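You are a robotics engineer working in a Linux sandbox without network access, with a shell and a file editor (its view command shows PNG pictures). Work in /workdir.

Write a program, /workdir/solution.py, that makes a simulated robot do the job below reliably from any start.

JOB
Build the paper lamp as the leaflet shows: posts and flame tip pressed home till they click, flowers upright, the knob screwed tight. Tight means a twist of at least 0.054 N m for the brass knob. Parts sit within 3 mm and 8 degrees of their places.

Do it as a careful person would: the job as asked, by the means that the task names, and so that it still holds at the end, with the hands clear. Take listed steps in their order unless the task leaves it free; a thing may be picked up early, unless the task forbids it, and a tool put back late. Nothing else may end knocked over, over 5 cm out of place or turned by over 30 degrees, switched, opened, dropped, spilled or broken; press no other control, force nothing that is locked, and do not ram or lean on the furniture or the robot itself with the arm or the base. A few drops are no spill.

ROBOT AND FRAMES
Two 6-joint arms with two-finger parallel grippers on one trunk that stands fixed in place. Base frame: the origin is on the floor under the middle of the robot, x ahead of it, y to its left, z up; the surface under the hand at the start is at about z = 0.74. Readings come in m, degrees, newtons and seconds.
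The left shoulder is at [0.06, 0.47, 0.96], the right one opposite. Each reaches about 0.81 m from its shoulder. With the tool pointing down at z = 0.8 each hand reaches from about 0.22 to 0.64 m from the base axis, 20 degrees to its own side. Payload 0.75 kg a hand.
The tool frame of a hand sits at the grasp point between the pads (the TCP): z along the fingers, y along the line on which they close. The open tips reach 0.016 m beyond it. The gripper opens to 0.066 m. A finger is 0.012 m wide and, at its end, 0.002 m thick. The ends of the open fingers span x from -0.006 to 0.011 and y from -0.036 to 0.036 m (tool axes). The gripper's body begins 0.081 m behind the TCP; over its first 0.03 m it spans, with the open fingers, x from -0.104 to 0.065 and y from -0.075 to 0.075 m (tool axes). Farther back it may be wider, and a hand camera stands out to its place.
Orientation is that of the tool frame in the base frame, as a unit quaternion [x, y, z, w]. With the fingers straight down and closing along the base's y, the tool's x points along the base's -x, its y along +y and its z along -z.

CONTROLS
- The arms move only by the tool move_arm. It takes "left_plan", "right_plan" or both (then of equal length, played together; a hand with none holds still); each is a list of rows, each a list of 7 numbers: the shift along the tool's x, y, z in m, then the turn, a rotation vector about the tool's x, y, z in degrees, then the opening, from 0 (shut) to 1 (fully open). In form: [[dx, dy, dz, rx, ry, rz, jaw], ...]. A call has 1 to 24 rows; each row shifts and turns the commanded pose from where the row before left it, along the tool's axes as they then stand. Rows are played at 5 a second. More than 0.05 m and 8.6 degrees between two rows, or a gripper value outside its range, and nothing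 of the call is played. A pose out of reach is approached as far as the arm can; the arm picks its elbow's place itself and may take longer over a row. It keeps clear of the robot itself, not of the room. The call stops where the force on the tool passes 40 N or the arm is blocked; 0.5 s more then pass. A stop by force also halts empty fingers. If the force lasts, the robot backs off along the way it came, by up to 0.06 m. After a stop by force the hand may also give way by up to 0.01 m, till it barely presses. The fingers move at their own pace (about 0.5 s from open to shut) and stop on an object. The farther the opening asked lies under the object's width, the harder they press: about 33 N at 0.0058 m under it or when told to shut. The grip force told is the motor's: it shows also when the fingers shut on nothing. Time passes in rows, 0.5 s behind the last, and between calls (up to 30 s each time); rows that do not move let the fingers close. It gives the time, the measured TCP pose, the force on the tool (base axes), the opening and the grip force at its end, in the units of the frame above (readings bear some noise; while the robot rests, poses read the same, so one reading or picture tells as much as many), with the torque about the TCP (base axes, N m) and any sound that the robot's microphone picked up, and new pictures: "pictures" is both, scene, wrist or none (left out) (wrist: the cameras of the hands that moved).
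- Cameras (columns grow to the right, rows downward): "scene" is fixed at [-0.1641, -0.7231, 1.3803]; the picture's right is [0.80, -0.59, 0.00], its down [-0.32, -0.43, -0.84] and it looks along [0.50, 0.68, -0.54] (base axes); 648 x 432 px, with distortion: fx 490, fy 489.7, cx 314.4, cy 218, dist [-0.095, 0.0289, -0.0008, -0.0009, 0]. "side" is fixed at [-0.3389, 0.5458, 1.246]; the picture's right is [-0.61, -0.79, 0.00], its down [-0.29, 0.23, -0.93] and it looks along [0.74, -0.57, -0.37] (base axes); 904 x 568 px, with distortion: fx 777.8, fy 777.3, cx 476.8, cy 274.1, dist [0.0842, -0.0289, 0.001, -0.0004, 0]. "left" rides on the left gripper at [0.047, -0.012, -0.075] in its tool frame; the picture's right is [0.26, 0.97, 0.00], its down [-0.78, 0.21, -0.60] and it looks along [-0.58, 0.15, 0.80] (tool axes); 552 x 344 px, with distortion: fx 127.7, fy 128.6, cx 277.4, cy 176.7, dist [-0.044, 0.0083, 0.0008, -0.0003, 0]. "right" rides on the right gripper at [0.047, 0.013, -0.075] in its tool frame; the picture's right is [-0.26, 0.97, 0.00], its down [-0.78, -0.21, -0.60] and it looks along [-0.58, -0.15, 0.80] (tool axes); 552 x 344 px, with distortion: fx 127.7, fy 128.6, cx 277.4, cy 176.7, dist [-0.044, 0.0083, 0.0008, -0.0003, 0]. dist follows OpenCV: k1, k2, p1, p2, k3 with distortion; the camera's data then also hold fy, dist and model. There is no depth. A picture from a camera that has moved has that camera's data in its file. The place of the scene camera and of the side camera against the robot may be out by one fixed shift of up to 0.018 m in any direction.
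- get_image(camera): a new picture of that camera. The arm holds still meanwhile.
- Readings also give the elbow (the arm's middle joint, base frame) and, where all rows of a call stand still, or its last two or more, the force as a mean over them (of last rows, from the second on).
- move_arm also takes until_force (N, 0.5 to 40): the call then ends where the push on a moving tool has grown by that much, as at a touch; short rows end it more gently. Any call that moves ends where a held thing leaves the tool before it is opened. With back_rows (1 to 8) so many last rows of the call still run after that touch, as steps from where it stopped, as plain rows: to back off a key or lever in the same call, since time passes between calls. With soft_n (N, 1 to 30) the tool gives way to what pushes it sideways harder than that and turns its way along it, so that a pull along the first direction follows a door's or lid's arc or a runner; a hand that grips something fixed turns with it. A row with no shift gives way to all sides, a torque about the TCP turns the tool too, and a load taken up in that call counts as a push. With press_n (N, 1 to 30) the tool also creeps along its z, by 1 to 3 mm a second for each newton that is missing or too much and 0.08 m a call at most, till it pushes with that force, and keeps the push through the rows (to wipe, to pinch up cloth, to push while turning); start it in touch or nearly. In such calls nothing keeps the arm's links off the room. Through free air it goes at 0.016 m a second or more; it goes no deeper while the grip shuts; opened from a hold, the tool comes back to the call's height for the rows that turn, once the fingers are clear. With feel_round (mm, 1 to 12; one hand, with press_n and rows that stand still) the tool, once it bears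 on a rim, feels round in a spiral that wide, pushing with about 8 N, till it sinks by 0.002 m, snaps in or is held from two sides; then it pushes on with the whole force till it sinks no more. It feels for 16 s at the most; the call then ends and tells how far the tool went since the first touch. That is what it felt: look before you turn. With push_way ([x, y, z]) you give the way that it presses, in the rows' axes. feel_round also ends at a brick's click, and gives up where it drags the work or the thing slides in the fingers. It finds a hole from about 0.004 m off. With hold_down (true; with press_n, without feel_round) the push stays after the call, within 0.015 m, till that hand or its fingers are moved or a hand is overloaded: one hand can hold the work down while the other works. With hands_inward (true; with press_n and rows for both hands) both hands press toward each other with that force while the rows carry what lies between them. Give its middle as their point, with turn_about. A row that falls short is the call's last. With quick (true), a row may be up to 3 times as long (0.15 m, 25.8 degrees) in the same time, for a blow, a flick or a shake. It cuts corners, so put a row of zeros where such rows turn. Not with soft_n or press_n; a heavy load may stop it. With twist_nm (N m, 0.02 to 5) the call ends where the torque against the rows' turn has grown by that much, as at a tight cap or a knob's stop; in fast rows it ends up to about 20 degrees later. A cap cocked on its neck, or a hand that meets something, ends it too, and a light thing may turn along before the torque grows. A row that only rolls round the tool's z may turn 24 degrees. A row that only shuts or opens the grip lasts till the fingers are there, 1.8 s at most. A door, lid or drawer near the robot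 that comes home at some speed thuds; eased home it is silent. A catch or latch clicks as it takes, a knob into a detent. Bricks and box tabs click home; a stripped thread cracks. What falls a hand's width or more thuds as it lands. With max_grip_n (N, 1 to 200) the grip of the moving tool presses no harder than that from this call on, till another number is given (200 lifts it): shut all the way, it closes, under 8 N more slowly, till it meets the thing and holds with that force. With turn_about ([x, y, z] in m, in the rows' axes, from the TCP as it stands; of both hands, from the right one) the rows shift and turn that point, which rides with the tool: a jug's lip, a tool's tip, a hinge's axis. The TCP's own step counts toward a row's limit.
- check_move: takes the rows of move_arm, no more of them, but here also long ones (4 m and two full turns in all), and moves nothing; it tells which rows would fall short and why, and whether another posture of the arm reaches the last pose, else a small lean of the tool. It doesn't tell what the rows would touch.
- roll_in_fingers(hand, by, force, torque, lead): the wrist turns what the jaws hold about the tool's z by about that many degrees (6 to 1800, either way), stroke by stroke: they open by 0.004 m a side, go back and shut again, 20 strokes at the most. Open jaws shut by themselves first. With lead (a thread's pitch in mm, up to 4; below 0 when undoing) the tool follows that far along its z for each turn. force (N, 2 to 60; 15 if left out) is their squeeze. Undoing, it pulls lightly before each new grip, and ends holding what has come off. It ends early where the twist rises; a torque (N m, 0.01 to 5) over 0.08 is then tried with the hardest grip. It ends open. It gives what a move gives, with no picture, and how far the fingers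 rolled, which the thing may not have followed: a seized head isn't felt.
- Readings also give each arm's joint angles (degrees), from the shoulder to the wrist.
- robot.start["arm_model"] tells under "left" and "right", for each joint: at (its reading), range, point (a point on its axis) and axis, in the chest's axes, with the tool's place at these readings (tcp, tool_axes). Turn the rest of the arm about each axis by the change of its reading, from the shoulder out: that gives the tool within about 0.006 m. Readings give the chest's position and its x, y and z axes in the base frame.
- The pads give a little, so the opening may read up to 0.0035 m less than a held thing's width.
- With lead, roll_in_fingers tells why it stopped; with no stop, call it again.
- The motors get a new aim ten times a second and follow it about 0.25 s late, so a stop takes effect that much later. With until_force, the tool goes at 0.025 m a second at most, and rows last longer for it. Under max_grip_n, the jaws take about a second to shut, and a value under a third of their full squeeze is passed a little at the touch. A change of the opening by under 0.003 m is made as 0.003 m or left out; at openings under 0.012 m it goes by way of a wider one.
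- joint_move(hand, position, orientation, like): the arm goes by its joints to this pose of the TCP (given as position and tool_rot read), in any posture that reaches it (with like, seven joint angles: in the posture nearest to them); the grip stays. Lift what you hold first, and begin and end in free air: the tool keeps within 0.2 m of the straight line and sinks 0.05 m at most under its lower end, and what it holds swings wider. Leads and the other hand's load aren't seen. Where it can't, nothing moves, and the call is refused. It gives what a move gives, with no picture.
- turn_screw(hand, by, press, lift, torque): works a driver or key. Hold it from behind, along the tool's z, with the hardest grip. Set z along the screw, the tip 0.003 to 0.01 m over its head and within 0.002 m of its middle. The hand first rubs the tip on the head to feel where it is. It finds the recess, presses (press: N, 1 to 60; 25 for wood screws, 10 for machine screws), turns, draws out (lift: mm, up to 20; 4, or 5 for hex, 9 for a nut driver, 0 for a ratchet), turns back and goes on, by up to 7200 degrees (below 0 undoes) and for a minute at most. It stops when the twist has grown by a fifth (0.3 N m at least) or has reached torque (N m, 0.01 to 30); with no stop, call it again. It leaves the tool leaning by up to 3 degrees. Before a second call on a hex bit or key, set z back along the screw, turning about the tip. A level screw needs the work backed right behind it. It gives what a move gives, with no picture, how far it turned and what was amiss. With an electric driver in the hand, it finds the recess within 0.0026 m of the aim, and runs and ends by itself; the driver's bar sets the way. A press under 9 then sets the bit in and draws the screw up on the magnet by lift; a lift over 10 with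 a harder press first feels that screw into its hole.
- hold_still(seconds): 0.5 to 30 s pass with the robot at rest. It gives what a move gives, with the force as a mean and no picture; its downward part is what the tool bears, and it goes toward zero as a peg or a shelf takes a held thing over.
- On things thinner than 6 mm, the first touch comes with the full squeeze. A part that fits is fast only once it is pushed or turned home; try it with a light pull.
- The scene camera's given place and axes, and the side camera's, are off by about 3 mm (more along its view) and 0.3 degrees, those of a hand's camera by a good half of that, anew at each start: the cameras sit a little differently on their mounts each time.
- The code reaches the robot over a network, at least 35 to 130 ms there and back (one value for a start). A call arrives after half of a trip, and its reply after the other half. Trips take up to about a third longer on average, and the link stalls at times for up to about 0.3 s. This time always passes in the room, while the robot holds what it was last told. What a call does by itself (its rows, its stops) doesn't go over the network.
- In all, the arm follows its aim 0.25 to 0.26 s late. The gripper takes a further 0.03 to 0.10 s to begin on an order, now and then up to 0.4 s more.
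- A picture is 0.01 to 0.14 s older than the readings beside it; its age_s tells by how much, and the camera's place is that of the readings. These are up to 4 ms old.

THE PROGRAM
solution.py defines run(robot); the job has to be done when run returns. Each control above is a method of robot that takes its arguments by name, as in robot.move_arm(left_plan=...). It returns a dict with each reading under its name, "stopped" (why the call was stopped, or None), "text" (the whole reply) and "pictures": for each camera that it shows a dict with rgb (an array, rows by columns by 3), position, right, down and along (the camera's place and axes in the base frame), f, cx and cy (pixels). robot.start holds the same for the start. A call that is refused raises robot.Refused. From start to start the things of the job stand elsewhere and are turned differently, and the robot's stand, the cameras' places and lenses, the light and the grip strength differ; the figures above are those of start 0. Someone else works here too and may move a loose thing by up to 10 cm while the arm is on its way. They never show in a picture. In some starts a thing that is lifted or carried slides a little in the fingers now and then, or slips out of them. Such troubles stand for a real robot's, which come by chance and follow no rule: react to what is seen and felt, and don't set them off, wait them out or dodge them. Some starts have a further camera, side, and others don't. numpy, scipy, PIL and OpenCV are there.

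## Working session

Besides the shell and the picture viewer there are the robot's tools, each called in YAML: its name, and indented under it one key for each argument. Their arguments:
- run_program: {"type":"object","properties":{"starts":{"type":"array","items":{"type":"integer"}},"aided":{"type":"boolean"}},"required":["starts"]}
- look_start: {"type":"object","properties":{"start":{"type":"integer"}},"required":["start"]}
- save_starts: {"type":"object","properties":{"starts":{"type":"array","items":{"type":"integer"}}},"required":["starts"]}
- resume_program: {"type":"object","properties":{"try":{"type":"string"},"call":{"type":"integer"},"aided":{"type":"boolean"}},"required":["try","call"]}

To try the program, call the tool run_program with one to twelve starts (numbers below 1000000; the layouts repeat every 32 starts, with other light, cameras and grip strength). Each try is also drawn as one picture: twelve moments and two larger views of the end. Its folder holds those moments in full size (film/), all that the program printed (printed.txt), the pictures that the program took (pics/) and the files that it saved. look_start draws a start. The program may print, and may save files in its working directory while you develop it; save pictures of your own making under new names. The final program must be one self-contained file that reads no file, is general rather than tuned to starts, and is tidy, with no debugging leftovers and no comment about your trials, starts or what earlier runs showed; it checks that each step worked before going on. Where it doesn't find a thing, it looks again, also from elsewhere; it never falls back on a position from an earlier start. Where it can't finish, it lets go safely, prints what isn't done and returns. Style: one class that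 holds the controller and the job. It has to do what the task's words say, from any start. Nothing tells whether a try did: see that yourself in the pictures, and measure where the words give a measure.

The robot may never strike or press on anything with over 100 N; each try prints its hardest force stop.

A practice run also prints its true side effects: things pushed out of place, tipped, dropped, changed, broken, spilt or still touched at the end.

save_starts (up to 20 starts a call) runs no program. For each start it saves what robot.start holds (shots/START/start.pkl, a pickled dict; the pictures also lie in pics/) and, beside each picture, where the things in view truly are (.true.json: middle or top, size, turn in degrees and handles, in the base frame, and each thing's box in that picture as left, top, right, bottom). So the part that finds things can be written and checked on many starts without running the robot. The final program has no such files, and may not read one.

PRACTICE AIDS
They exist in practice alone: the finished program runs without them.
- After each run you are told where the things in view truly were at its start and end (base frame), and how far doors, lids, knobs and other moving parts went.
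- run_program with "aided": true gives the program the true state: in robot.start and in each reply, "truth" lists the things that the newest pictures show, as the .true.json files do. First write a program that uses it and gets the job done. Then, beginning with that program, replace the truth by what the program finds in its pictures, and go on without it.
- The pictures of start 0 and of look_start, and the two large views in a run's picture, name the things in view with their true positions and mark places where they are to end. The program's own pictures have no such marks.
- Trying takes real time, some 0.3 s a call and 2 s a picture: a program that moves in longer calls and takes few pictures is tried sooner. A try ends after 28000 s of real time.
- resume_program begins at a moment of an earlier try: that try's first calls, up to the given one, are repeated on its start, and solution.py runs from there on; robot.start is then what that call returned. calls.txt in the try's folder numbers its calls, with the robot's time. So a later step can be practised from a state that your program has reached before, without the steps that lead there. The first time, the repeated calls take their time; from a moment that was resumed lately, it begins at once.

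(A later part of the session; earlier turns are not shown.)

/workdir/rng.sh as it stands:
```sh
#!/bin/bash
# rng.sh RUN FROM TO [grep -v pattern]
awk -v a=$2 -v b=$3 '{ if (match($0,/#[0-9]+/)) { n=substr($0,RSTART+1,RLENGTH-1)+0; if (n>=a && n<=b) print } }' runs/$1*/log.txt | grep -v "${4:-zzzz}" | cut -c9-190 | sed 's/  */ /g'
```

run_program:
  starts: [9,18,41,33,35,36,39,51]

```text
start 9: the program ran to its end; ended at 1236 s after 887 calls; force stops 0; side effects: none; picture: runs/033_start9/film.png
truly, at the start (base frame, m): battery candle middle [0.399, 0.042, 0.769], turned 95.0 degrees; paper pane middle [0.585, 0.185, 0.815], turned 0.0 degrees; paper pane middle [0.585, 0.233, 0.815], turned 0.0 degrees; paper pane middle [0.585, 0.281, 0.815], turned 0.0 degrees; paper pane middle [0.585, 0.329, 0.815], turned 0.0 degrees; lattice lid middle [0.48, -0.348, 0.758], turned -92.0 degrees; flame tip middle [0.586, 0.155, 0.757], turned -15.0 degrees; grooved post middle [0.445, -0.139, 0.766], turned -146.0 degrees; grooved post middle [0.493, -0.139, 0.766], turned -146.0 degrees; grooved post middle [0.541, -0.139, 0.766], turned -146.0 degrees; grooved post middle [0.589, -0.139, 0.766], turned -146.0 degrees; brass knob middle [0.403, 0.22, 0.751], turned -145.0 degrees; lamp base middle [0.57, 0.05, 0.762], turned -90.0 degrees; grey craft board middle [0.535, 0.05, 0.758], turned -90.0 degrees; right pencil drawer middle [0.592, -0.038, 0.652], slid to 0.0 (shut 0.0, open 0.3); calculator clear button middle [0.691, 0.24, 0.756], slid to -0.0 (shut 0.0, open 0.002)
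truly, at the end (base frame, m): battery candle middle [0.57, 0.05, 0.795], turned 180.0 degrees; paper pane middle [0.585, 0.185, 0.815], turned 0.0 degrees; paper pane middle [0.585, 0.233, 0.815], turned 0.0 degrees; paper pane middle [0.585, 0.281, 0.815], turned 0.0 degrees; paper pane middle [0.585, 0.329, 0.815], turned 0.0 degrees; lattice lid middle [0.48, -0.348, 0.758], turned -92.0 degrees; flame tip middle [0.542, 0.155, 0.756], turned 118.0 degrees; grooved post middle [0.445, -0.139, 0.766], turned -148.0 degrees; grooved post middle [0.493, -0.139, 0.766], turned -148.0 degrees; grooved post middle [0.541, -0.139, 0.766], turned -148.0 degrees; grooved post middle [0.589, -0.139, 0.766], turned -148.0 degrees; brass knob middle [0.403, 0.22, 0.751], turned -145.0 degrees; washers drawer middle [0.531, -0.654, 1.083], slid to 0.0 (shut 0.0, open 0.095); spares drawer middle [0.531, -0.654, 1.024], slid to 0.0 (shut 0.0, open 0.095); cells drawer middle [0.531, -0.654, 1.142], slid to -0.0 (shut 0.0, open 0.095); bunch of keys middle [0.473, 0.6, 0.743], turned -1.0 degrees
truly, parts that move: right pencil drawer slides from 0 (shut) to 300 (open) mm: 0 at the start, 0 to 0 on the way, 0 at the end; calculator clear button slides from 0 (shut) to 2 (open) mm: -0 at the start, -0 to -0 on the way, -0 at the end; top desk drawer slides from 0 (shut) to 364 (open) mm: 0 at the start, 0 to 0 on the way, 0 at the end; spares drawer slides from 0 (shut) to 95 (open) mm: 0 at the start, 0 to 0 on the way, 0 at the end; calculator plus button slides from 0 (shut) to 2 (open) mm: -0 at the start, -0 to -0 on the way, -0 at the end; washers drawer slides from 0 (shut) to 95 (open) mm: 0 at the start, 0 to 0 on the way, 0 at the end; cells drawer slides from 0 (shut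) to 95 (open) mm: -0 at the start, -0 to -0 on the way, -0 at the end; calculator equals button slides from 0 (shut) to 2 (open) mm: -0 at the start, -0 to -0 on the way, -0 at the end
Trouble: the flame is out of reach.
Trouble: the flame is out of reach.
Trouble: the flame is out of reach.
Trouble: the flame is out of reach.
Trouble: the flame is out of reach.
Trouble: the flame is out of reach.
GAVE UP the flame is out of reach

start 18: the program ran to its end; ended at 1167 s after 884 calls; force stops 0; side effects: none; picture: runs/033_start18/film.png
truly, at the start (base frame, m): battery candle middle [0.351, -0.006, 0.773], turned -14.0 degrees; paper pane middle [0.485, 0.085, 0.815], turned 0.0 degrees; paper pane middle [0.485, 0.133, 0.815], turned 0.0 degrees; paper pane middle [0.485, 0.181, 0.815], turned 0.0 degrees; paper pane middle [0.485, 0.229, 0.815], turned 0.0 degrees; lattice lid middle [0.478, -0.449, 0.758], turned -14.0 degrees; flame tip middle [0.297, -0.007, 0.748], turned -141.0 degrees; grooved post middle [0.345, -0.239, 0.766], turned -149.0 degrees; grooved post middle [0.393, -0.239, 0.766], turned -149.0 degrees; grooved post middle [0.441, -0.239, 0.766], turned -149.0 degrees; grooved post middle [0.489, -0.239, 0.766], turned -149.0 degrees; brass knob middle [0.395, 0.213, 0.759], turned -124.0 degrees; grey craft board middle [0.435, -0.05, 0.758], turned -90.0 degrees; calculator clear button middle [0.591, 0.14, 0.756], slid to -0.0 (shut 0.0, open 0.002); lamp base middle [0.47, -0.05, 0.762], turned -90.0 degrees; calculator zero button middle [0.591, 0.113, 0.756], slid to -0.0 (shut 0.0, open 0.002)
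truly, at the end (base frame, m): battery candle middle [0.473, -0.057, 0.795], turned -99.0 degrees; paper pane middle [0.476, -0.006, 0.835], turned -4.0 degrees; paper pane middle [0.523, -0.06, 0.835], turned -94.0 degrees; paper pane middle [0.469, -0.106, 0.835], turned 176.0 degrees; paper pane middle [0.423, -0.054, 0.835], turned -94.0 degrees; lattice lid middle [0.473, -0.056, 0.912], turned -4.0 degrees; flame tip middle [0.473, -0.056, 0.831], turned -49.0 degrees; grooved post middle [0.42, -0.103, 0.834], turned 87.0 degrees; grooved post middle [0.526, -0.01, 0.834], turned 89.0 degrees; grooved post middle [0.519, -0.109, 0.834], turned 88.0 degrees; grooved post middle [0.426, -0.003, 0.834], turned -2.0 degrees; brass knob middle [0.473, -0.056, 0.924], turned 150.0 degrees; wind-up radio crank middle [0.515, 0.488, 0.839], turned to -0.0 degrees (shut 0.0, open 360.0); wind-up radio mode switch middle [0.479, 0.492, 0.771], slid to 0.0 (shut 0.0, open 0.016); washers drawer middle [0.431, -0.754, 1.083], slid to 0.0 (shut 0.0, open 0.095); spares drawer middle [0.431, -0.754, 1.024], slid to 0.0 (shut 0.0, open 0.095)
truly, parts that move: calculator clear button slides from 0 (shut) to 2 (open) mm: -0 at the start, -0 to -0 on the way, -0 at the end; calculator zero button slides from 0 (shut) to 2 (open) mm: -0 at the start, -0 to -0 on the way, -0 at the end; wind-up radio crank turns from 0 (shut) to 360 (open) degrees: -0 at the start, -0 to -0 on the way, -0 at the end; spares drawer slides from 0 (shut) to 95 (open) mm: 0 at the start, 0 to 0 on the way, 0 at the end; top desk drawer slides from 0 (shut) to 364 (open) mm: 0 at the start, 0 to 0 on the way, 0 at the end; cash box left dial turns from 0 (shut) to 324 (open) degrees: 0 at the start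, 0 to 0 on the way, 0 at the end; calculator plus button slides from 0 (shut) to 2 (open) mm: -0 at the start, -0 to -0 on the way, -0 at the end; calculator equals button slides from 0 (shut) to 2 (open) mm: -0 at the start, -0 to -0 on the way, -0 at the end
The knob is tight, with about 0.27 N m.

start 41: the program ran to its end; ended at 1175 s after 870 calls; force stops 0; side effects: none; picture: runs/033_start41/film.png
truly, at the start (base frame, m): battery candle middle [0.399, 0.042, 0.769], turned 95.0 degrees; paper pane middle [0.585, 0.185, 0.815], turned 0.0 degrees; paper pane middle [0.585, 0.233, 0.815], turned 0.0 degrees; paper pane middle [0.585, 0.281, 0.815], turned 0.0 degrees; paper pane middle [0.585, 0.329, 0.815], turned 0.0 degrees; lattice lid middle [0.48, -0.348, 0.758], turned -92.0 degrees; flame tip middle [0.586, 0.155, 0.757], turned -15.0 degrees; grooved post middle [0.445, -0.139, 0.766], turned -146.0 degrees; grooved post middle [0.493, -0.139, 0.766], turned -146.0 degrees; grooved post middle [0.541, -0.139, 0.766], turned -146.0 degrees; grooved post middle [0.589, -0.139, 0.766], turned -146.0 degrees; brass knob middle [0.403, 0.22, 0.751], turned -145.0 degrees; lamp base middle [0.57, 0.05, 0.762], turned -90.0 degrees; grey craft board middle [0.535, 0.05, 0.758], turned -90.0 degrees; bunch of keys middle [0.473, 0.6, 0.743], turned -1.0 degrees; right pencil drawer middle [0.592, -0.038, 0.652], slid to 0.0 (shut 0.0, open 0.3)
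truly, at the end (base frame, m): battery candle middle [0.57, 0.049, 0.795], turned 179.0 degrees; paper pane middle [0.585, 0.185, 0.815], turned 0.0 degrees; paper pane middle [0.585, 0.233, 0.815], turned 0.0 degrees; paper pane middle [0.585, 0.281, 0.815], turned 0.0 degrees; paper pane middle [0.585, 0.329, 0.815], turned 0.0 degrees; lattice lid middle [0.48, -0.348, 0.758], turned -92.0 degrees; flame tip middle [0.582, 0.153, 0.756], turned 133.0 degrees; grooved post middle [0.445, -0.139, 0.766], turned -148.0 degrees; grooved post middle [0.493, -0.139, 0.766], turned -148.0 degrees; grooved post middle [0.541, -0.139, 0.766], turned -148.0 degrees; grooved post middle [0.589, -0.139, 0.766], turned -148.0 degrees; brass knob middle [0.403, 0.22, 0.751], turned -145.0 degrees; washers drawer middle [0.531, -0.654, 1.083], slid to 0.0 (shut 0.0, open 0.095); spares drawer middle [0.531, -0.654, 1.024], slid to 0.0 (shut 0.0, open 0.095); cells drawer middle [0.531, -0.654, 1.142], slid to -0.0 (shut 0.0, open 0.095); bunch of keys middle [0.473, 0.6, 0.743], turned -1.0 degrees
truly, parts that move: right pencil drawer slides from 0 (shut) to 300 (open) mm: 0 at the start, 0 to 0 on the way, 0 at the end; spares drawer slides from 0 (shut) to 95 (open) mm: 0 at the start, 0 to 0 on the way, 0 at the end; calculator plus button slides from 0 (shut) to 2 (open) mm: -0 at the start, -0 to -0 on the way, -0 at the end; washers drawer slides from 0 (shut) to 95 (open) mm: 0 at the start, 0 to 0 on the way, 0 at the end; cells drawer slides from 0 (shut) to 95 (open) mm: -0 at the start, -0 to -0 on the way, -0 at the end; calculator equals button slides from 0 (shut) to 2 (open) mm: -0 at the start, -0 to -0 on the way, -0 at the end; wind-up radio crank turns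 from 0 (shut) to 360 (open) degrees: -0 at the start, -0 to -0 on the way, -0 at the end; wind-up radio mode switch slides from 0 (shut) to 16 (open) mm: 0 at the start, 0 to 0 on the way, 0 at the end
Trouble: the flame is out of reach.
Trouble: the flame is out of reach.
Trouble: the flame is out of reach.
Trouble: the flame is out of reach.
Trouble: the flame is out of reach.
Trouble: the flame is out of reach.
GAVE UP the flame is out of reach

start 33: the program ran to its end; ended at 1371 s after 1086 calls; force stops 0; side effects: none; picture: runs/033_start33/film.png
truly, at the start (base frame, m): battery candle middle [0.449, 0.113, 0.773], turned 136.0 degrees; paper pane middle [0.585, 0.035, 0.815], turned 0.0 degrees; paper pane middle [0.585, 0.083, 0.815], turned 0.0 degrees; paper pane middle [0.585, 0.131, 0.815], turned 0.0 degrees; paper pane middle [0.585, 0.179, 0.815], turned 0.0 degrees; lattice lid middle [0.508, -0.478, 0.758], turned -44.0 degrees; flame tip middle [0.396, -0.149, 0.749], turned 162.0 degrees; grooved post middle [0.445, -0.289, 0.766], turned -137.0 degrees; grooved post middle [0.493, -0.289, 0.766], turned -137.0 degrees; grooved post middle [0.541, -0.289, 0.766], turned -137.0 degrees; grooved post middle [0.589, -0.289, 0.766], turned -137.0 degrees; brass knob middle [0.424, 0.254, 0.759], turned -125.0 degrees; bunch of keys middle [0.499, 0.429, 0.743], turned 22.0 degrees; wind-up radio middle [0.608, 0.439, 0.782], turned -76.0 degrees; wind-up radio crank middle [0.616, 0.407, 0.839], turned to -0.0 degrees (shut 0.0, open 360.0); wind-up radio mode switch middle [0.58, 0.409, 0.771], slid to 0.0 (shut 0.0, open 0.016)
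truly, at the end (base frame, m): battery candle middle [0.478, -0.13, 0.795], turned 101.0 degrees; paper pane middle [0.473, -0.081, 0.835], turned -174.0 degrees; paper pane middle [0.528, -0.125, 0.835], turned -84.0 degrees; paper pane middle [0.484, -0.18, 0.835], turned -173.0 degrees; paper pane middle [0.429, -0.136, 0.835], turned -84.0 degrees; lattice lid middle [0.478, -0.131, 0.912], turned 6.0 degrees; flame tip middle [0.478, -0.13, 0.83], turned -65.0 degrees; grooved post middle [0.434, -0.186, 0.834], turned 98.0 degrees; grooved post middle [0.522, -0.075, 0.834], turned 9.0 degrees; grooved post middle [0.534, -0.174, 0.834], turned 99.0 degrees; grooved post middle [0.423, -0.087, 0.834], turned 9.0 degrees; brass knob middle [0.478, -0.131, 0.924], turned -59.0 degrees; bunch of keys middle [0.499, 0.429, 0.743], turned 22.0 degrees; wind-up radio crank middle [0.616, 0.407, 0.839], turned to -0.0 degrees (shut 0.0, open 360.0); wind-up radio mode switch middle [0.58, 0.409, 0.771], slid to 0.0 (shut 0.0, open 0.016)
truly, parts that move: wind-up radio crank turns from 0 (shut) to 360 (open) degrees: -0 at the start, -0 to -0 on the way, -0 at the end; wind-up radio mode switch slides from 0 (shut) to 16 (open) mm: 0 at the start, 0 to 0 on the way, 0 at the end; right pencil drawer slides from 0 (shut) to 300 (open) mm: 0 at the start, 0 to 0 on the way, 0 at the end; top desk drawer slides from 0 (shut) to 364 (open) mm: 0 at the start, 0 to 0 on the way, 0 at the end; spares drawer slides from 0 (shut) to 95 (open) mm: 0 at the start, 0 to 0 on the way, 0 at the end; calculator plus button slides from 0 (shut) to 2 (open) mm: -0 at the start, -0 to -0 on the way, -0 at the end; calculator clear button slides from 0 (shut) to 2 (open) mm: -0 at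 the start, -0 to -0 on the way, -0 at the end; calculator zero button slides from 0 (shut) to 2 (open) mm: -0 at the start, -0 to -0 on the way, -0 at the end
Trouble: the post 4 has swung round in the fingers.
The knob is tight, with about 0.14 N m.

start 35: the program ran to its end; ended at 1358 s after 1052 calls; force stops 0; side effects: none; picture: runs/033_start35/film.png
truly, at the start (base frame, m): battery candle middle [0.301, -0.099, 0.77], turned 165.0 degrees; paper pane middle [0.485, 0.085, 0.815], turned 0.0 degrees; paper pane middle [0.485, 0.133, 0.815], turned 0.0 degrees; paper pane middle [0.485, 0.181, 0.815], turned 0.0 degrees; paper pane middle [0.485, 0.229, 0.815], turned 0.0 degrees; lattice lid middle [0.464, -0.416, 0.758], turned 71.0 degrees; flame tip middle [0.323, 0.203, 0.757], turned 121.0 degrees; grooved post middle [0.345, -0.239, 0.766], turned -149.0 degrees; grooved post middle [0.393, -0.239, 0.766], turned -149.0 degrees; grooved post middle [0.441, -0.239, 0.766], turned -149.0 degrees; grooved post middle [0.489, -0.239, 0.766], turned -149.0 degrees; brass knob middle [0.404, 0.158, 0.759], turned -106.0 degrees; lamp base middle [0.47, -0.05, 0.762], turned -90.0 degrees; grey craft board middle [0.435, -0.05, 0.758], turned -90.0 degrees; wind-up radio crank middle [0.492, 0.456, 0.839], turned to -0.0 degrees (shut 0.0, open 360.0); calculator clear button middle [0.591, 0.14, 0.756], slid to -0.0 (shut 0.0, open 0.002)
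truly, at the end (base frame, m): battery candle middle [0.475, -0.051, 0.795], turned 23.0 degrees; paper pane middle [0.475, -0.001, 0.835], turned -1.0 degrees; paper pane middle [0.525, -0.052, 0.835], turned -91.0 degrees; paper pane middle [0.473, -0.101, 0.835], turned 179.0 degrees; paper pane middle [0.425, -0.05, 0.835], turned -91.0 degrees; lattice lid middle [0.474, -0.051, 0.912], turned 88.0 degrees; flame tip middle [0.475, -0.051, 0.83], turned 138.0 degrees; grooved post middle [0.423, -0.1, 0.834], turned 1.0 degrees; grooved post middle [0.525, -0.002, 0.834], turned 91.0 degrees; grooved post middle [0.523, -0.102, 0.834], turned 90.0 degrees; grooved post middle [0.425, 0.0, 0.834], turned 2.0 degrees; brass knob middle [0.474, -0.051, 0.924], turned 153.0 degrees; wind-up radio crank middle [0.492, 0.456, 0.839], turned to -0.0 degrees (shut 0.0, open 360.0); bunch of keys middle [0.396, 0.531, 0.743], turned 2.0 degrees; wind-up radio middle [0.497, 0.488, 0.782], turned -99.0 degrees; washers drawer middle [0.431, -0.754, 1.083], slid to 0.0 (shut 0.0, open 0.095)
truly, parts that move: wind-up radio crank turns from 0 (shut) to 360 (open) degrees: -0 at the start, -0 to -0 on the way, -0 at the end; calculator clear button slides from 0 (shut) to 2 (open) mm: -0 at the start, -0 to -0 on the way, -0 at the end; spares drawer slides from 0 (shut) to 95 (open) mm: 0 at the start, 0 to 0 on the way, 0 at the end; cash box left dial turns from 0 (shut) to 324 (open) degrees: 0 at the start, 0 to 0 on the way, 0 at the end; calculator plus button slides from 0 (shut) to 2 (open) mm: -0 at the start, -0 to -0 on the way, -0 at the end; calculator equals button slides from 0 (shut) to 2 (open) mm: -0 at the start, -0 to -0 on the way, -0 at the end;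 washers drawer slides from 0 (shut) to 95 (open) mm: 0 at the start, 0 to 0 on the way, 0 at the end; calculator zero button slides from 0 (shut) to 2 (open) mm: -0 at the start, -0 to -0 on the way, -0 at the end
Trouble: the left arm stopped: stopped in row 3 (left hand): the held thing left the tool; the commanded pose is now the measured one.
The knob is tight, with about 0.21 N m.

start 36: the program ran to its end; ended at 610 s after 538 calls; force stops 0; side effects: an post4 is still touched; picture: runs/033_start36/film.png
truly, at the start (base frame, m): battery candle middle [0.37, -0.089, 0.773], turned 82.0 degrees; paper pane middle [0.485, -0.015, 0.815], turned 0.0 degrees; paper pane middle [0.485, 0.033, 0.815], turned 0.0 degrees; paper pane middle [0.485, 0.081, 0.815], turned 0.0 degrees; paper pane middle [0.485, 0.129, 0.815], turned 0.0 degrees; lattice lid middle [0.443, -0.585, 0.758], turned 73.0 degrees; flame tip middle [0.294, 0.135, 0.749], turned 146.0 degrees; grooved post middle [0.345, -0.339, 0.766], turned -150.0 degrees; grooved post middle [0.393, -0.339, 0.766], turned -150.0 degrees; grooved post middle [0.441, -0.339, 0.766], turned -150.0 degrees; grooved post middle [0.489, -0.339, 0.766], turned -150.0 degrees; brass knob middle [0.305, 0.177, 0.752], turned 45.0 degrees; grey craft board middle [0.435, -0.15, 0.758], turned -90.0 degrees; lamp base middle [0.47, -0.15, 0.762], turned -90.0 degrees; calculator clear button middle [0.591, 0.041, 0.756], slid to -0.0 (shut 0.0, open 0.002); lamp leaflet middle [0.669, -0.397, 0.873], turned -91.0 degrees
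truly, at the end (base frame, m): battery candle middle [0.47, -0.15, 0.795], turned 84.0 degrees; paper pane middle [0.485, -0.015, 0.815], turned 0.0 degrees; paper pane middle [0.485, 0.033, 0.815], turned 0.0 degrees; paper pane middle [0.485, 0.081, 0.815], turned 0.0 degrees; paper pane middle [0.485, 0.129, 0.815], turned 0.0 degrees; lattice lid middle [0.443, -0.585, 0.758], turned 73.0 degrees; flame tip middle [0.47, -0.15, 0.83], turned 69.0 degrees; grooved post middle [0.421, -0.2, 0.834], turned 92.0 degrees; grooved post middle [0.521, -0.1, 0.834], turned 92.0 degrees; grooved post middle [0.521, -0.2, 0.834], turned 92.0 degrees; grooved post middle [0.428, -0.094, 0.843], turned 2.0 degrees; brass knob middle [0.352, 0.121, 0.76], turned 95.0 degrees; grey craft board middle [0.435, -0.15, 0.758], turned -90.0 degrees; lamp base middle [0.471, -0.15, 0.762], turned -90.0 degrees; calculator plus button middle [0.591, -0.04, 0.756], slid to -0.0 (shut 0.0, open 0.002); calculator equals button middle [0.591, -0.013, 0.756], slid to -0.0 (shut 0.0, open 0.002)
truly, parts that move: calculator clear button slides from 0 (shut) to 2 (open) mm: -0 at the start, -0 to -0 on the way, -0 at the end; right pencil drawer slides from 0 (shut) to 300 (open) mm: 0 at the start, 0 to 0 on the way, 0 at the end; calculator plus button slides from 0 (shut) to 2 (open) mm: -0 at the start, -0 to -0 on the way, -0 at the end; spares drawer slides from 0 (shut) to 95 (open) mm: 0 at the start, 0 to 0 on the way, 0 at the end; wind-up radio mode switch slides from 0 (shut) to 16 (open) mm: 0 at the start, 0 to 0 on the way, 0 at the end; calculator zero button slides from 0 (shut) to 2 (open) mm: -0 at the start, -0 to -0 on the way, -0 at the end; calculator equals button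 slides from 0 (shut) to 2 (open) mm: -0 at the start, -0 to -0 on the way, -0 at the end; left pencil drawer slides from 0 (shut) to 300 (open) mm: 0 at the start, 0 to 0 on the way, 0 at the end
Trouble: the post 4 has swung round in the fingers.
  keepdims=keepdims, initial=initial, where=where)
RecursionError: maximum recursion depth exceeded

start 39: the program ran to its end; ended at 1244 s after 952 calls; force stops 0; side effects: none; picture: runs/033_start39/film.png
truly, at the start (base frame, m): battery candle middle [0.363, -0.031, 0.773], turned -81.0 degrees; paper pane middle [0.485, 0.135, 0.815], turned 0.0 degrees; paper pane middle [0.485, 0.183, 0.815], turned 0.0 degrees; paper pane middle [0.485, 0.231, 0.815], turned 0.0 degrees; paper pane middle [0.485, 0.279, 0.815], turned 0.0 degrees; lattice lid middle [0.494, -0.421, 0.758], turned 78.0 degrees; flame tip middle [0.384, 0.212, 0.757], turned 47.0 degrees; grooved post middle [0.345, -0.189, 0.766], turned -147.0 degrees; grooved post middle [0.393, -0.189, 0.766], turned -147.0 degrees; grooved post middle [0.441, -0.189, 0.766], turned -147.0 degrees; grooved post middle [0.489, -0.189, 0.766], turned -147.0 degrees; brass knob middle [0.316, 0.248, 0.759], turned -168.0 degrees; lamp base middle [0.47, 0.0, 0.762], turned -90.0 degrees; grey craft board middle [0.435, 0.0, 0.758], turned -90.0 degrees; wind-up radio crank middle [0.504, 0.517, 0.839], turned to -0.0 degrees (shut 0.0, open 360.0); calculator clear button middle [0.591, 0.191, 0.756], slid to -0.0 (shut 0.0, open 0.002)
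truly, at the end (base frame, m): battery candle middle [0.47, -0.004, 0.795], turned -43.0 degrees; paper pane middle [0.471, 0.046, 0.835], turned -2.0 degrees; paper pane middle [0.519, -0.007, 0.835], turned -92.0 degrees; paper pane middle [0.468, -0.055, 0.835], turned 178.0 degrees; paper pane middle [0.42, -0.003, 0.835], turned -92.0 degrees; lattice lid middle [0.47, -0.005, 0.912], turned 87.0 degrees; flame tip middle [0.47, -0.004, 0.83], turned 138.0 degrees; grooved post middle [0.418, -0.053, 0.834], turned 0.0 degrees; grooved post middle [0.521, 0.043, 0.834], turned 176.0 degrees; grooved post middle [0.422, 0.047, 0.834], turned 0.0 degrees; grooved post middle [0.518, -0.057, 0.834], turned 90.0 degrees; brass knob middle [0.47, -0.005, 0.924], turned -111.0 degrees; washers drawer middle [0.431, -0.704, 1.083], slid to 0.0 (shut 0.0, open 0.095); spares drawer middle [0.431, -0.704, 1.024], slid to 0.0 (shut 0.0, open 0.095); cells drawer middle [0.431, -0.704, 1.142], slid to -0.0 (shut 0.0, open 0.095); wind-up radio crank middle [0.504, 0.517, 0.839], turned to -0.0 degrees (shut 0.0, open 360.0)
truly, parts that move: wind-up radio crank turns from 0 (shut) to 360 (open) degrees: -0 at the start, -0 to -0 on the way, -0 at the end; calculator clear button slides from 0 (shut) to 2 (open) mm: -0 at the start, -0 to -0 on the way, -0 at the end; wind-up radio mode switch slides from 0 (shut) to 16 (open) mm: 0 at the start, 0 to 0 on the way, 0 at the end; calculator plus button slides from 0 (shut) to 2 (open) mm: -0 at the start, -0 to -0 on the way, -0 at the end; spares drawer slides from 0 (shut) to 95 (open) mm: 0 at the start, 0 to 0 on the way, 0 at the end; calculator equals button slides from 0 (shut) to 2 (open) mm: -0 at the start, -0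 to -0 on the way, -0 at the end; washers drawer slides from 0 (shut) to 95 (open) mm: 0 at the start, 0 to 0 on the way, 0 at the end; cells drawer slides from 0 (shut) to 95 (open) mm: -0 at the start, -0 to -0 on the way, -0 at the end
The knob is tight, with about 0.14 N m.

start 51: the program ran to its end; ended at 1163 s after 894 calls; force stops 0; side effects: none; picture: runs/033_start51/film.png
truly, at the start (base frame, m): battery candle middle [0.284, 0.119, 0.773], turned -171.0 degrees; paper pane middle [0.435, 0.035, 0.815], turned 0.0 degrees; paper pane middle [0.435, 0.083, 0.815], turned 0.0 degrees; paper pane middle [0.435, 0.131, 0.815], turned 0.0 degrees; paper pane middle [0.435, 0.179, 0.815], turned 0.0 degrees; lattice lid middle [0.358, -0.533, 0.758], turned 151.0 degrees; flame tip middle [0.418, 0.245, 0.757], turned 54.0 degrees; grooved post middle [0.295, -0.289, 0.766], turned -139.0 degrees; grooved post middle [0.343, -0.289, 0.766], turned -139.0 degrees; grooved post middle [0.391, -0.289, 0.766], turned -139.0 degrees; grooved post middle [0.439, -0.289, 0.766], turned -139.0 degrees; brass knob middle [0.313, 0.248, 0.759], turned 162.0 degrees; wind-up radio crank middle [0.461, 0.48, 0.839], turned to -0.0 degrees (shut 0.0, open 360.0); fifty yen coin middle [0.555, 0.248, 0.745], turned -31.0 degrees; ten yen coin middle [0.56, 0.287, 0.745], turned 110.0 degrees; fifty yen coin middle [0.561, 0.212, 0.745], turned 141.0 degrees
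truly, at the end (base frame, m): battery candle middle [0.419, -0.101, 0.795], turned -151.0 degrees; paper pane middle [0.417, -0.051, 0.835], turned 1.0 degrees; paper pane middle [0.468, -0.1, 0.835], turned -89.0 degrees; paper pane middle [0.419, -0.151, 0.835], turned -179.0 degrees; paper pane middle [0.368, -0.102, 0.835], turned -89.0 degrees; lattice lid middle [0.418, -0.101, 0.912], turned 91.0 degrees; flame tip middle [0.419, -0.101, 0.83], turned 101.0 degrees; grooved post middle [0.367, -0.052, 0.834], turned 3.0 degrees; grooved post middle [0.369, -0.152, 0.834], turned 3.0 degrees; grooved post middle [0.467, -0.05, 0.834], turned 93.0 degrees; grooved post middle [0.469, -0.15, 0.834], turned 93.0 degrees; brass knob middle [0.418, -0.101, 0.924], turned -99.0 degrees; wind-up radio crank middle [0.461, 0.48, 0.839], turned to -0.0 degrees (shut 0.0, open 360.0); wind-up radio mode switch middle [0.425, 0.485, 0.771], slid to 0.0 (shut 0.0, open 0.016); wind-up radio middle [0.456, 0.513, 0.782], turned -81.0 degrees; washers drawer middle [0.381, -0.804, 1.083], slid to 0.0 (shut 0.0, open 0.095)
truly, parts that move: wind-up radio crank turns from 0 (shut) to 360 (open) degrees: -0 at the start, -0 to -0 on the way, -0 at the end; spares drawer slides from 0 (shut) to 95 (open) mm: 0 at the start, 0 to 0 on the way, 0 at the end; cash box left dial turns from 0 (shut) to 324 (open) degrees: 0 at the start, 0 to 0 on the way, 0 at the end; calculator plus button slides from 0 (shut) to 2 (open) mm: -0 at the start, -0 to -0 on the way, -0 at the end; calculator equals button slides from 0 (shut) to 2 (open) mm: -0 at the start, -0 to -0 on the way, -0 at the end; wind-up radio mode switch slides from 0 (shut) to 16 (open) mm: 0 at the start, 0 to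 0 on the way, 0 at the end; calculator zero button slides from 0 (shut) to 2 (open) mm: -0 at the start, -0 to -0 on the way, -0 at the end; calculator clear button slides from 0 (shut) to 2 (open) mm: -0 at the start, -0 to -0 on the way, -0 at the end
The knob is tight, with about 0.12 N m.
```

```bash
cd /workdir && grep -n "route post\|TROUBLE" runs/033_start36/log.txt | cut -c1-100 | tail -3; awk '!/ look /' runs/033_start36/log.txt | awk '{ if (match($0,/#[0-9]+/)) { n=substr($0,RSTART+1,RLENGTH-1)+0; if (n>=395) print } }' | cut -c9-130 | sed 's/  */ /g' | awk '/ lamp /{c++; if(c>22) next} {print}' | head -90
```

```text
199:[ 343.7 #280]    route post 3 0.97 right right 45.0 45.0
324:[ 456.1 #385]    route post 4 0.54 right right 55.0 55.0
495:[ 587.2 #517]    TROUBLE the post 4 has swung round in the fingers
#395] gripped 0.0152 33.0 [ 0.11 -0.87 -1.11]
#397] grip 0.85 0.85 [ 0.17 0.19 0.36]
#402] lamp 0.87 1247 [ 0.40 -0.48 748.15] -0.15 [ 0.08 0.07 0.30 0.61 0.61 0.11]
#402] grip 0.85 0.85 [ 0.42 -0.19 0.20]
#407] lamp 0.69 789 [ -0.37 -0.62 748.03] -0.0204 [ 0.17 0.36 0.83 0.97 0.82 0.31]
#407] watcher 0.88 1261 [ 0.53 -0.03 -0.42 0.55 -1.06 0.10] 0.69 797 [-0.46 0.07 0.15]
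#407] swing 0.56 286 [-6.54 1.04 3.49]
#407] grip 0.75 0.75 [ 0.06 0.97 0.53]
#409] lower [ 1.57 -1.74 -1.93] [-0.4, 0.7, 4.3]
#411] lamp 0.62 526 [ -0.37 -0.46 748.04] 0.13 [ 0.20 0.37 0.85 0.97 0.85 0.35]
#411] watcher 0.86 1084 [ 0.46 -0.14 0.35 1.24 -1.51 -0.19] 0.63 537 [-0.41 0.34 0.07]
#411] swing 0.49 241 [14.19 0.16 -6.39]
#411] grip 0.74 0.75 [ 0.15 -0.06 0.11]
#413] lower [ 3.32 1.48 5.31] [-0.9, -0.4, 9.9]
#414] slide [ 3.61 1.86 15.23] [-5.1, -6.7, 10.9]
#415] slide [ 4.22 2.26 15.19] [1.0, 2.5, 10.0]
#416] slide [ 4.59 2.32 15.11] [-0.7, 1.6, 13.8]
#417] slide [ 4.99 2.60 15.21] [-1.1, -0.2, 14.0]
#419] lamp 0.63 530 [ -0.09 -0.35 748.01] 0.2 [ 0.20 0.38 0.85 0.98 0.86 0.35]
#419] watcher 0.84 1060 [ 0.58 -0.20 -0.71 0.98 -0.99 -0.21] 0.64 538 [-0.54 0.13 0.09]
#419] swing 0.68 222 [ 4.10 -1.05 -1.42]
#419] grip 0.83 0.83 [ 0.03 -2.33 0.52]
#422] lower [-0.14 -0.66 1.26] [-1.2, 0.9, 3.4]
#424] lamp 0.62 508 [ 0.08 -0.52 748.00] -0.0052 [ 0.20 0.38 0.86 0.98 0.87 0.36]
#424] watcher 0.85 1145 [ 0.27 0.06 0.85 1.56 -1.00 -0.24] 0.62 520 [-0.20 0.16 -0.10]
#424] swing 0.7 234 [ 0.30 -0.08 -0.03]
#424] grip 0.79 0.79 [-0.09 -0.28 0.11]
#426] lower [ 0.16 -0.05 3.11] [-3.7, -5.8, 9.1]
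#427] slide [ 3.02 -0.12 10.74] [-5.4, -9.0, 6.7]
#428] slide [ 3.38 -0.08 10.41] [-3.4, -5.4, 7.5]
#429] slide [ 3.49 0.05 10.02] [-2.1, -3.8, 7.5]
#430] slide [ 3.67 0.14 9.97] [2.9, 5.4, 5.8]
#432] lamp 0.62 539 [ 0.07 -0.26 748.01] 0.13 [ 0.20 0.38 0.85 0.97 0.86 0.35]
#432] watcher 0.81 933 [ 0.41 -0.31 0.13 1.81 -0.96 -0.33] 0.62 542 [-0.34 0.32 -0.09]
#432] swing 0.71 232 [-3.51 0.39 2.90]
#432] grip 0.84 0.84 [ 0.14 0.23 0.24]
#435] lower [-0.98 0.67 -0.55] [0.5, 2.8, 2.9]
#437] lamp 0.62 506 [ 0.11 -0.40 747.98] -0.1 [ 0.20 0.39 0.86 0.97 0.87 0.36]
#437] watcher 0.82 1058 [ 0.34 -0.11 0.60 1.81 -0.82 -0.04] 0.62 506 [-0.27 0.34 -0.20]
#437] swing 0.7 231 [-0.96 0.72 0.48]
#437] grip 0.83 0.83 [ 0.02 0.61 -0.57]
#439] lower [ 0.44 -0.30 4.28] [-3.0, -3.6, 8.5]
#440] slide [ 2.99 0.53 12.28] [-5.1, -8.5, 7.3]
#441] slide [ 3.08 0.53 12.18] [0.2, -1.2, 8.7]
#442] slide [ 3.06 0.68 10.56] [-1.5, -0.4, 8.3]
#443] slide [ 3.06 0.62 10.56] [-0.5, 0.5, 6.3]
#445] lamp 0.62 532 [ 0.06 -0.19 748.01] 0.25 [ 0.20 0.39 0.85 0.98 0.86 0.35]
#445] watcher 0.81 959 [ 0.38 -0.21 0.63 2.01 -0.88 -0.46] 0.61 527 [-0.37 0.38 -0.10]
#445] swing 0.71 233 [-3.23 0.40 2.78]
#445] grip 0.83 0.83 [ 0.06 -0.12 -0.05]
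#448] lower [-0.03 0.53 -0.55] [-5.2, -7.0, 2.9]
#450] lamp 0.64 534 [ -0.05 -0.27 748.02] 0.1 [ 0.20 0.38 0.86 0.97 0.86 0.35]
#450] watcher 0.8 1049 [ 0.74 -0.25 -0.22 1.67 -0.78 -0.20] 0.64 537 [-0.69 0.20 -0.05]
#450] swing 0.68 228 [ 0.10 0.29 -0.21]
#450] grip 0.81 0.81 [-0.32 0.46 -0.31]
#452] lower [ 1.88 1.56 2.59] [-4.0, -6.9, 6.8]
#453] slide [ 4.10 1.03 12.02] [-5.4, -8.1, 8.7]
#454] slide [ 4.22 1.03 12.02] [-0.1, 0.8, 7.6]
#455] slide [ 4.37 1.19 11.95] [-0.6, 0.4, 9.6]
#456] slide [ 4.92 1.39 11.59] [1.1, 2.5, 8.7]
#458] lamp 0.58 534 [ 0.10 -0.14 747.99] 0.24 [ 0.20 0.40 0.85 0.98 0.86 0.35]
#458] watcher 0.8 931 [ 0.70 -0.41 -0.89 0.42 -1.32 -0.13] 0.59 546 [-0.58 0.19 0.03]
#458] swing 0.63 290 [-5.37 0.14 4.35]
#458] grip 0.77 0.77 [ 0.02 -0.80 0.05]
#461] lower [ 2.17 -1.91 -1.16] [-4.2, -7.5, 4.6]
#463] lamp 0.64 561 [ -0.05 -0.25 748.00] 0.31 [ 0.19 0.37 0.85 0.97 0.85 0.34]
#463] watcher 0.84 1143 [ 0.74 -0.11 -0.82 0.94 -1.53 -0.31] 0.66 575 [-0.63 -0.05 0.27]
#463] swing 0.74 282 [-0.03 -0.73 0.04]
#463] grip 0.77 0.77 [ 0.32 0.10 0.36]
#465] lower [ 1.75 -0.27 4.16] [-5.8, -7.2, 7.2]
#466] slide [ 2.76 -0.05 12.37] [-6.8, -8.3, 8.9]
#467] slide [ 3.38 0.42 12.10] [-5.1, -6.9, 8.1]
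#468] slide [ 3.46 0.43 12.10] [-1.9, -4.0, 10.2]
#469] slide [ 4.12 0.79 11.79] [-2.0, -1.8, 12.3]
#471] lamp 0.62 539 [ 0.41 -0.46 747.92] 0.0027 [ 0.21 0.40 0.85 0.98 0.87 0.36]
#471] watcher 0.81 969 [ 0.73 -0.22 -0.99 0.22 -1.22 0.19] 0.61 538 [-0.69 -0.05 -0.08]
#471] swing 0.75 247 [-4.40 0.31 3.42]
#471] grip 0.79 0.79 [ 0.15 -0.46 0.41]
#474] lower [ 2.44 -0.80 -0.29] [-2.2, -6.6, 3.8]
#476] lamp 0.64 550 [ -0.01 -0.11 747.98] 0.34 [ 0.20 0.37 0.85 0.97 0.86 0.35]
#476] watcher 0.85 1157 [ 0.79 0.03 -0.53 1.06 -1.19 -0.60] 0.64 554 [-0.70 -0.21 0.20]
#476] swing 0.71 238 [ 0.58 0.38 -0.64]
#476] grip 0.76 0.76 [ 0.04 0.76 -0.34]
#478] lower [ 0.17 1.99 3.37] [-1.9, -6.6, 5.2]
#479] slide [-0.51 0.24 9.86] [-6.4, -6.2, 5.5]
#481] lamp 0.61 514 [ -0.13 0.13 748.00] 0.2 [ 0.20 0.38 0.85 0.97 0.86 0.35]
#481] watcher 0.79 933 [ 1.04 -0.48 -0.62 0.54 -1.11 -0.20] 0.62 528 [-0.99 0.10 -0.14]
#481] swing 0.75 287 [ 0.34 -0.23 0.06]
#481] grip 0.79 0.79 [ 0.24 -0.08 0.46]
#484] lower [-1.05 -0.09 0.88] [-2.7, -6.0, 3.3]
```

```bash
cd /workdir && grep "\] *rake \|sighting flame" runs/033_start9/log.txt | cut -c9-120 | sed 's/  */ /g; s/np.float64//g' | cut -c1-84| head -24;  ./rng.sh 033_start9 60 125 "confirm\|sighting\| lamp " | cut -c1-60 | sed -n '/rake /,$p' | head -20; ./rng.sh 033_start18 60 110 " look \| lamp " | grep -A14 "route flame" | cut -c1-100
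```

```text
#77] rake [-120.00 0.00 0.00] left -0.18 (3, 12, 48, (0.003476295199714774))
#118] sighting flame 0.99 0.66 [ 11.92 101.33 755.95]
#124] rake [-120.00 0.00 0.00] left -0.23 (3, 12, 48, (0.003996008356039533))
#164] sighting flame 0.99 0.66 [ 16.16 100.66 756.02]
#170] rake [-120.00 0.00 0.00] left -0.17 (3, 12, 48, (0.0038691634127679606))
#206] sighting flame 0.99 0.69 [ 15.79 96.72 756.54]
#211] rake [-120.00 0.00 0.00] left -0.2 (3, 6, 54, (0.0034929044421783025))
#251] sighting flame 0.99 0.71 [ 13.50 96.78 754.53]
#257] rake [-120.00 0.00 0.00] left -0.33 (3, 6, 48, (0.006359183988636495))
#295] sighting flame 1.0 0.73 [ 13.25 96.48 755.07]
#301] rake [-120.00 0.00 0.00] left -0.32 (3, 6, 48, (0.0057023746616649065))
#339] sighting flame 1.0 0.72 [ 13.65 96.62 754.70]
#345] rake [-120.00 0.00 0.00] left -0.33 (3, 6, 48, (0.0061280130198831315))
#382] sighting flame 0.87 0.6 [ 14.60 96.02 755.44]
#388] rake [-120.00 0.00 0.00] left -0.31 (3, 6, 48, (0.0061988580619615555))
#427] sighting flame 0.9 0.62 [ 16.64 93.68 756.37]
#433] rake [-120.00 0.00 0.00] left -0.22 (3, 0, 54, (0.0033469702776710367))
#473] sighting flame 0.99 0.68 [ 13.30 92.22 755.19]
#479] rake [-120.00 0.00 0.00] left -0.16 (3, 0, 54, (0.0058913841128925976))
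#518] sighting flame 0.99 0.65 [ 12.88 92.43 756.24]
#524] rake [-120.00 0.00 0.00] left -0.13 (3, 0, 54, (0.00578596264066707))
#562] sighting flame 0.95 0.67 [ 12.17 91.96 756.85]
#568] rake [-120.00 0.00 0.00] left -0.19 (3, 0, 54, (0.005663970646293478))
#607] sighting flame 0.92 0.63 [ 11.09 89.22 757.24]
#77] rake [-120.00 0.00 0.00] left -0.18 (3, 12, 48, np.floa
#83] look 21 left UNSURE [ 0.08 -0.01 0.28 -0.01 -0.01 -0.10
#89] raked [ 0.02 -1.02 -0.69] 0.0089
#90] look 22 left UNSURE [-0.11 0.18 0.11 0.04 0.02 -0.00]
#91] raked [-3.07 0.17 -6.71] 0.0085
#92] look 23 left sure [ 0.21 0.06 0.89 -0.31 -0.16 0.35]
#93] raked [-2.50 0.52 -5.89] 0.0085
#94] look 24 left UNSURE [-0.01 0.08 0.02 0.05 -0.02 -0.12]
#95] raked [-2.92 -0.45 -7.15] 0.0085
#96] look 25 left UNSURE [-0.13 0.23 0.17 0.02 0.05 0.05]
#97] raked [-2.06 -0.82 -7.42] 0.0085
#98] look 26 left sure [ 0.69 0.46 -0.01 0.12 0.04 0.13]
#99] raked [-1.74 0.74 -6.70] 0.0085
#100] look 27 left sure [-0.61 -0.16 -0.32 -0.15 -0.28 0.14]
#101] raked [-0.51 -0.76 -5.12] 0.0085
#102] look 28 left sure [-0.22 0.46 -0.17 0.01 -0.11 -0.11]
#107] look 29 left sure [-0.39 -0.03 0.64 0.06 -0.04 0.11]
#110] look 30 left sure [ 0.13 0.08 0.43 0.05 -0.12 0.09]
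#112] look 31 left sure [-0.26 -0.15 0.34 -0.03 0.08 -0.04]
#115] look 32 left sure [ 0.10 0.13 -0.07 -0.04 -0.03 0.02]
#96] route flame 1.1 right right 50.0 50.0
#100] take flame 0.98 66 [ 0.41 -0.51 -0.00]
#103] gripped 0.0163 29.7 [ 2.44 1.08 0.66]
#105] grip 0.63 0.79 [-0.02 -0.09 -0.08]
#108] grip 0.95 0.95 [ 0.05 0.08 -0.09]
#110] lower [-1.09 -0.11 -1.40] [0.7, -0.4, 4.0]
```

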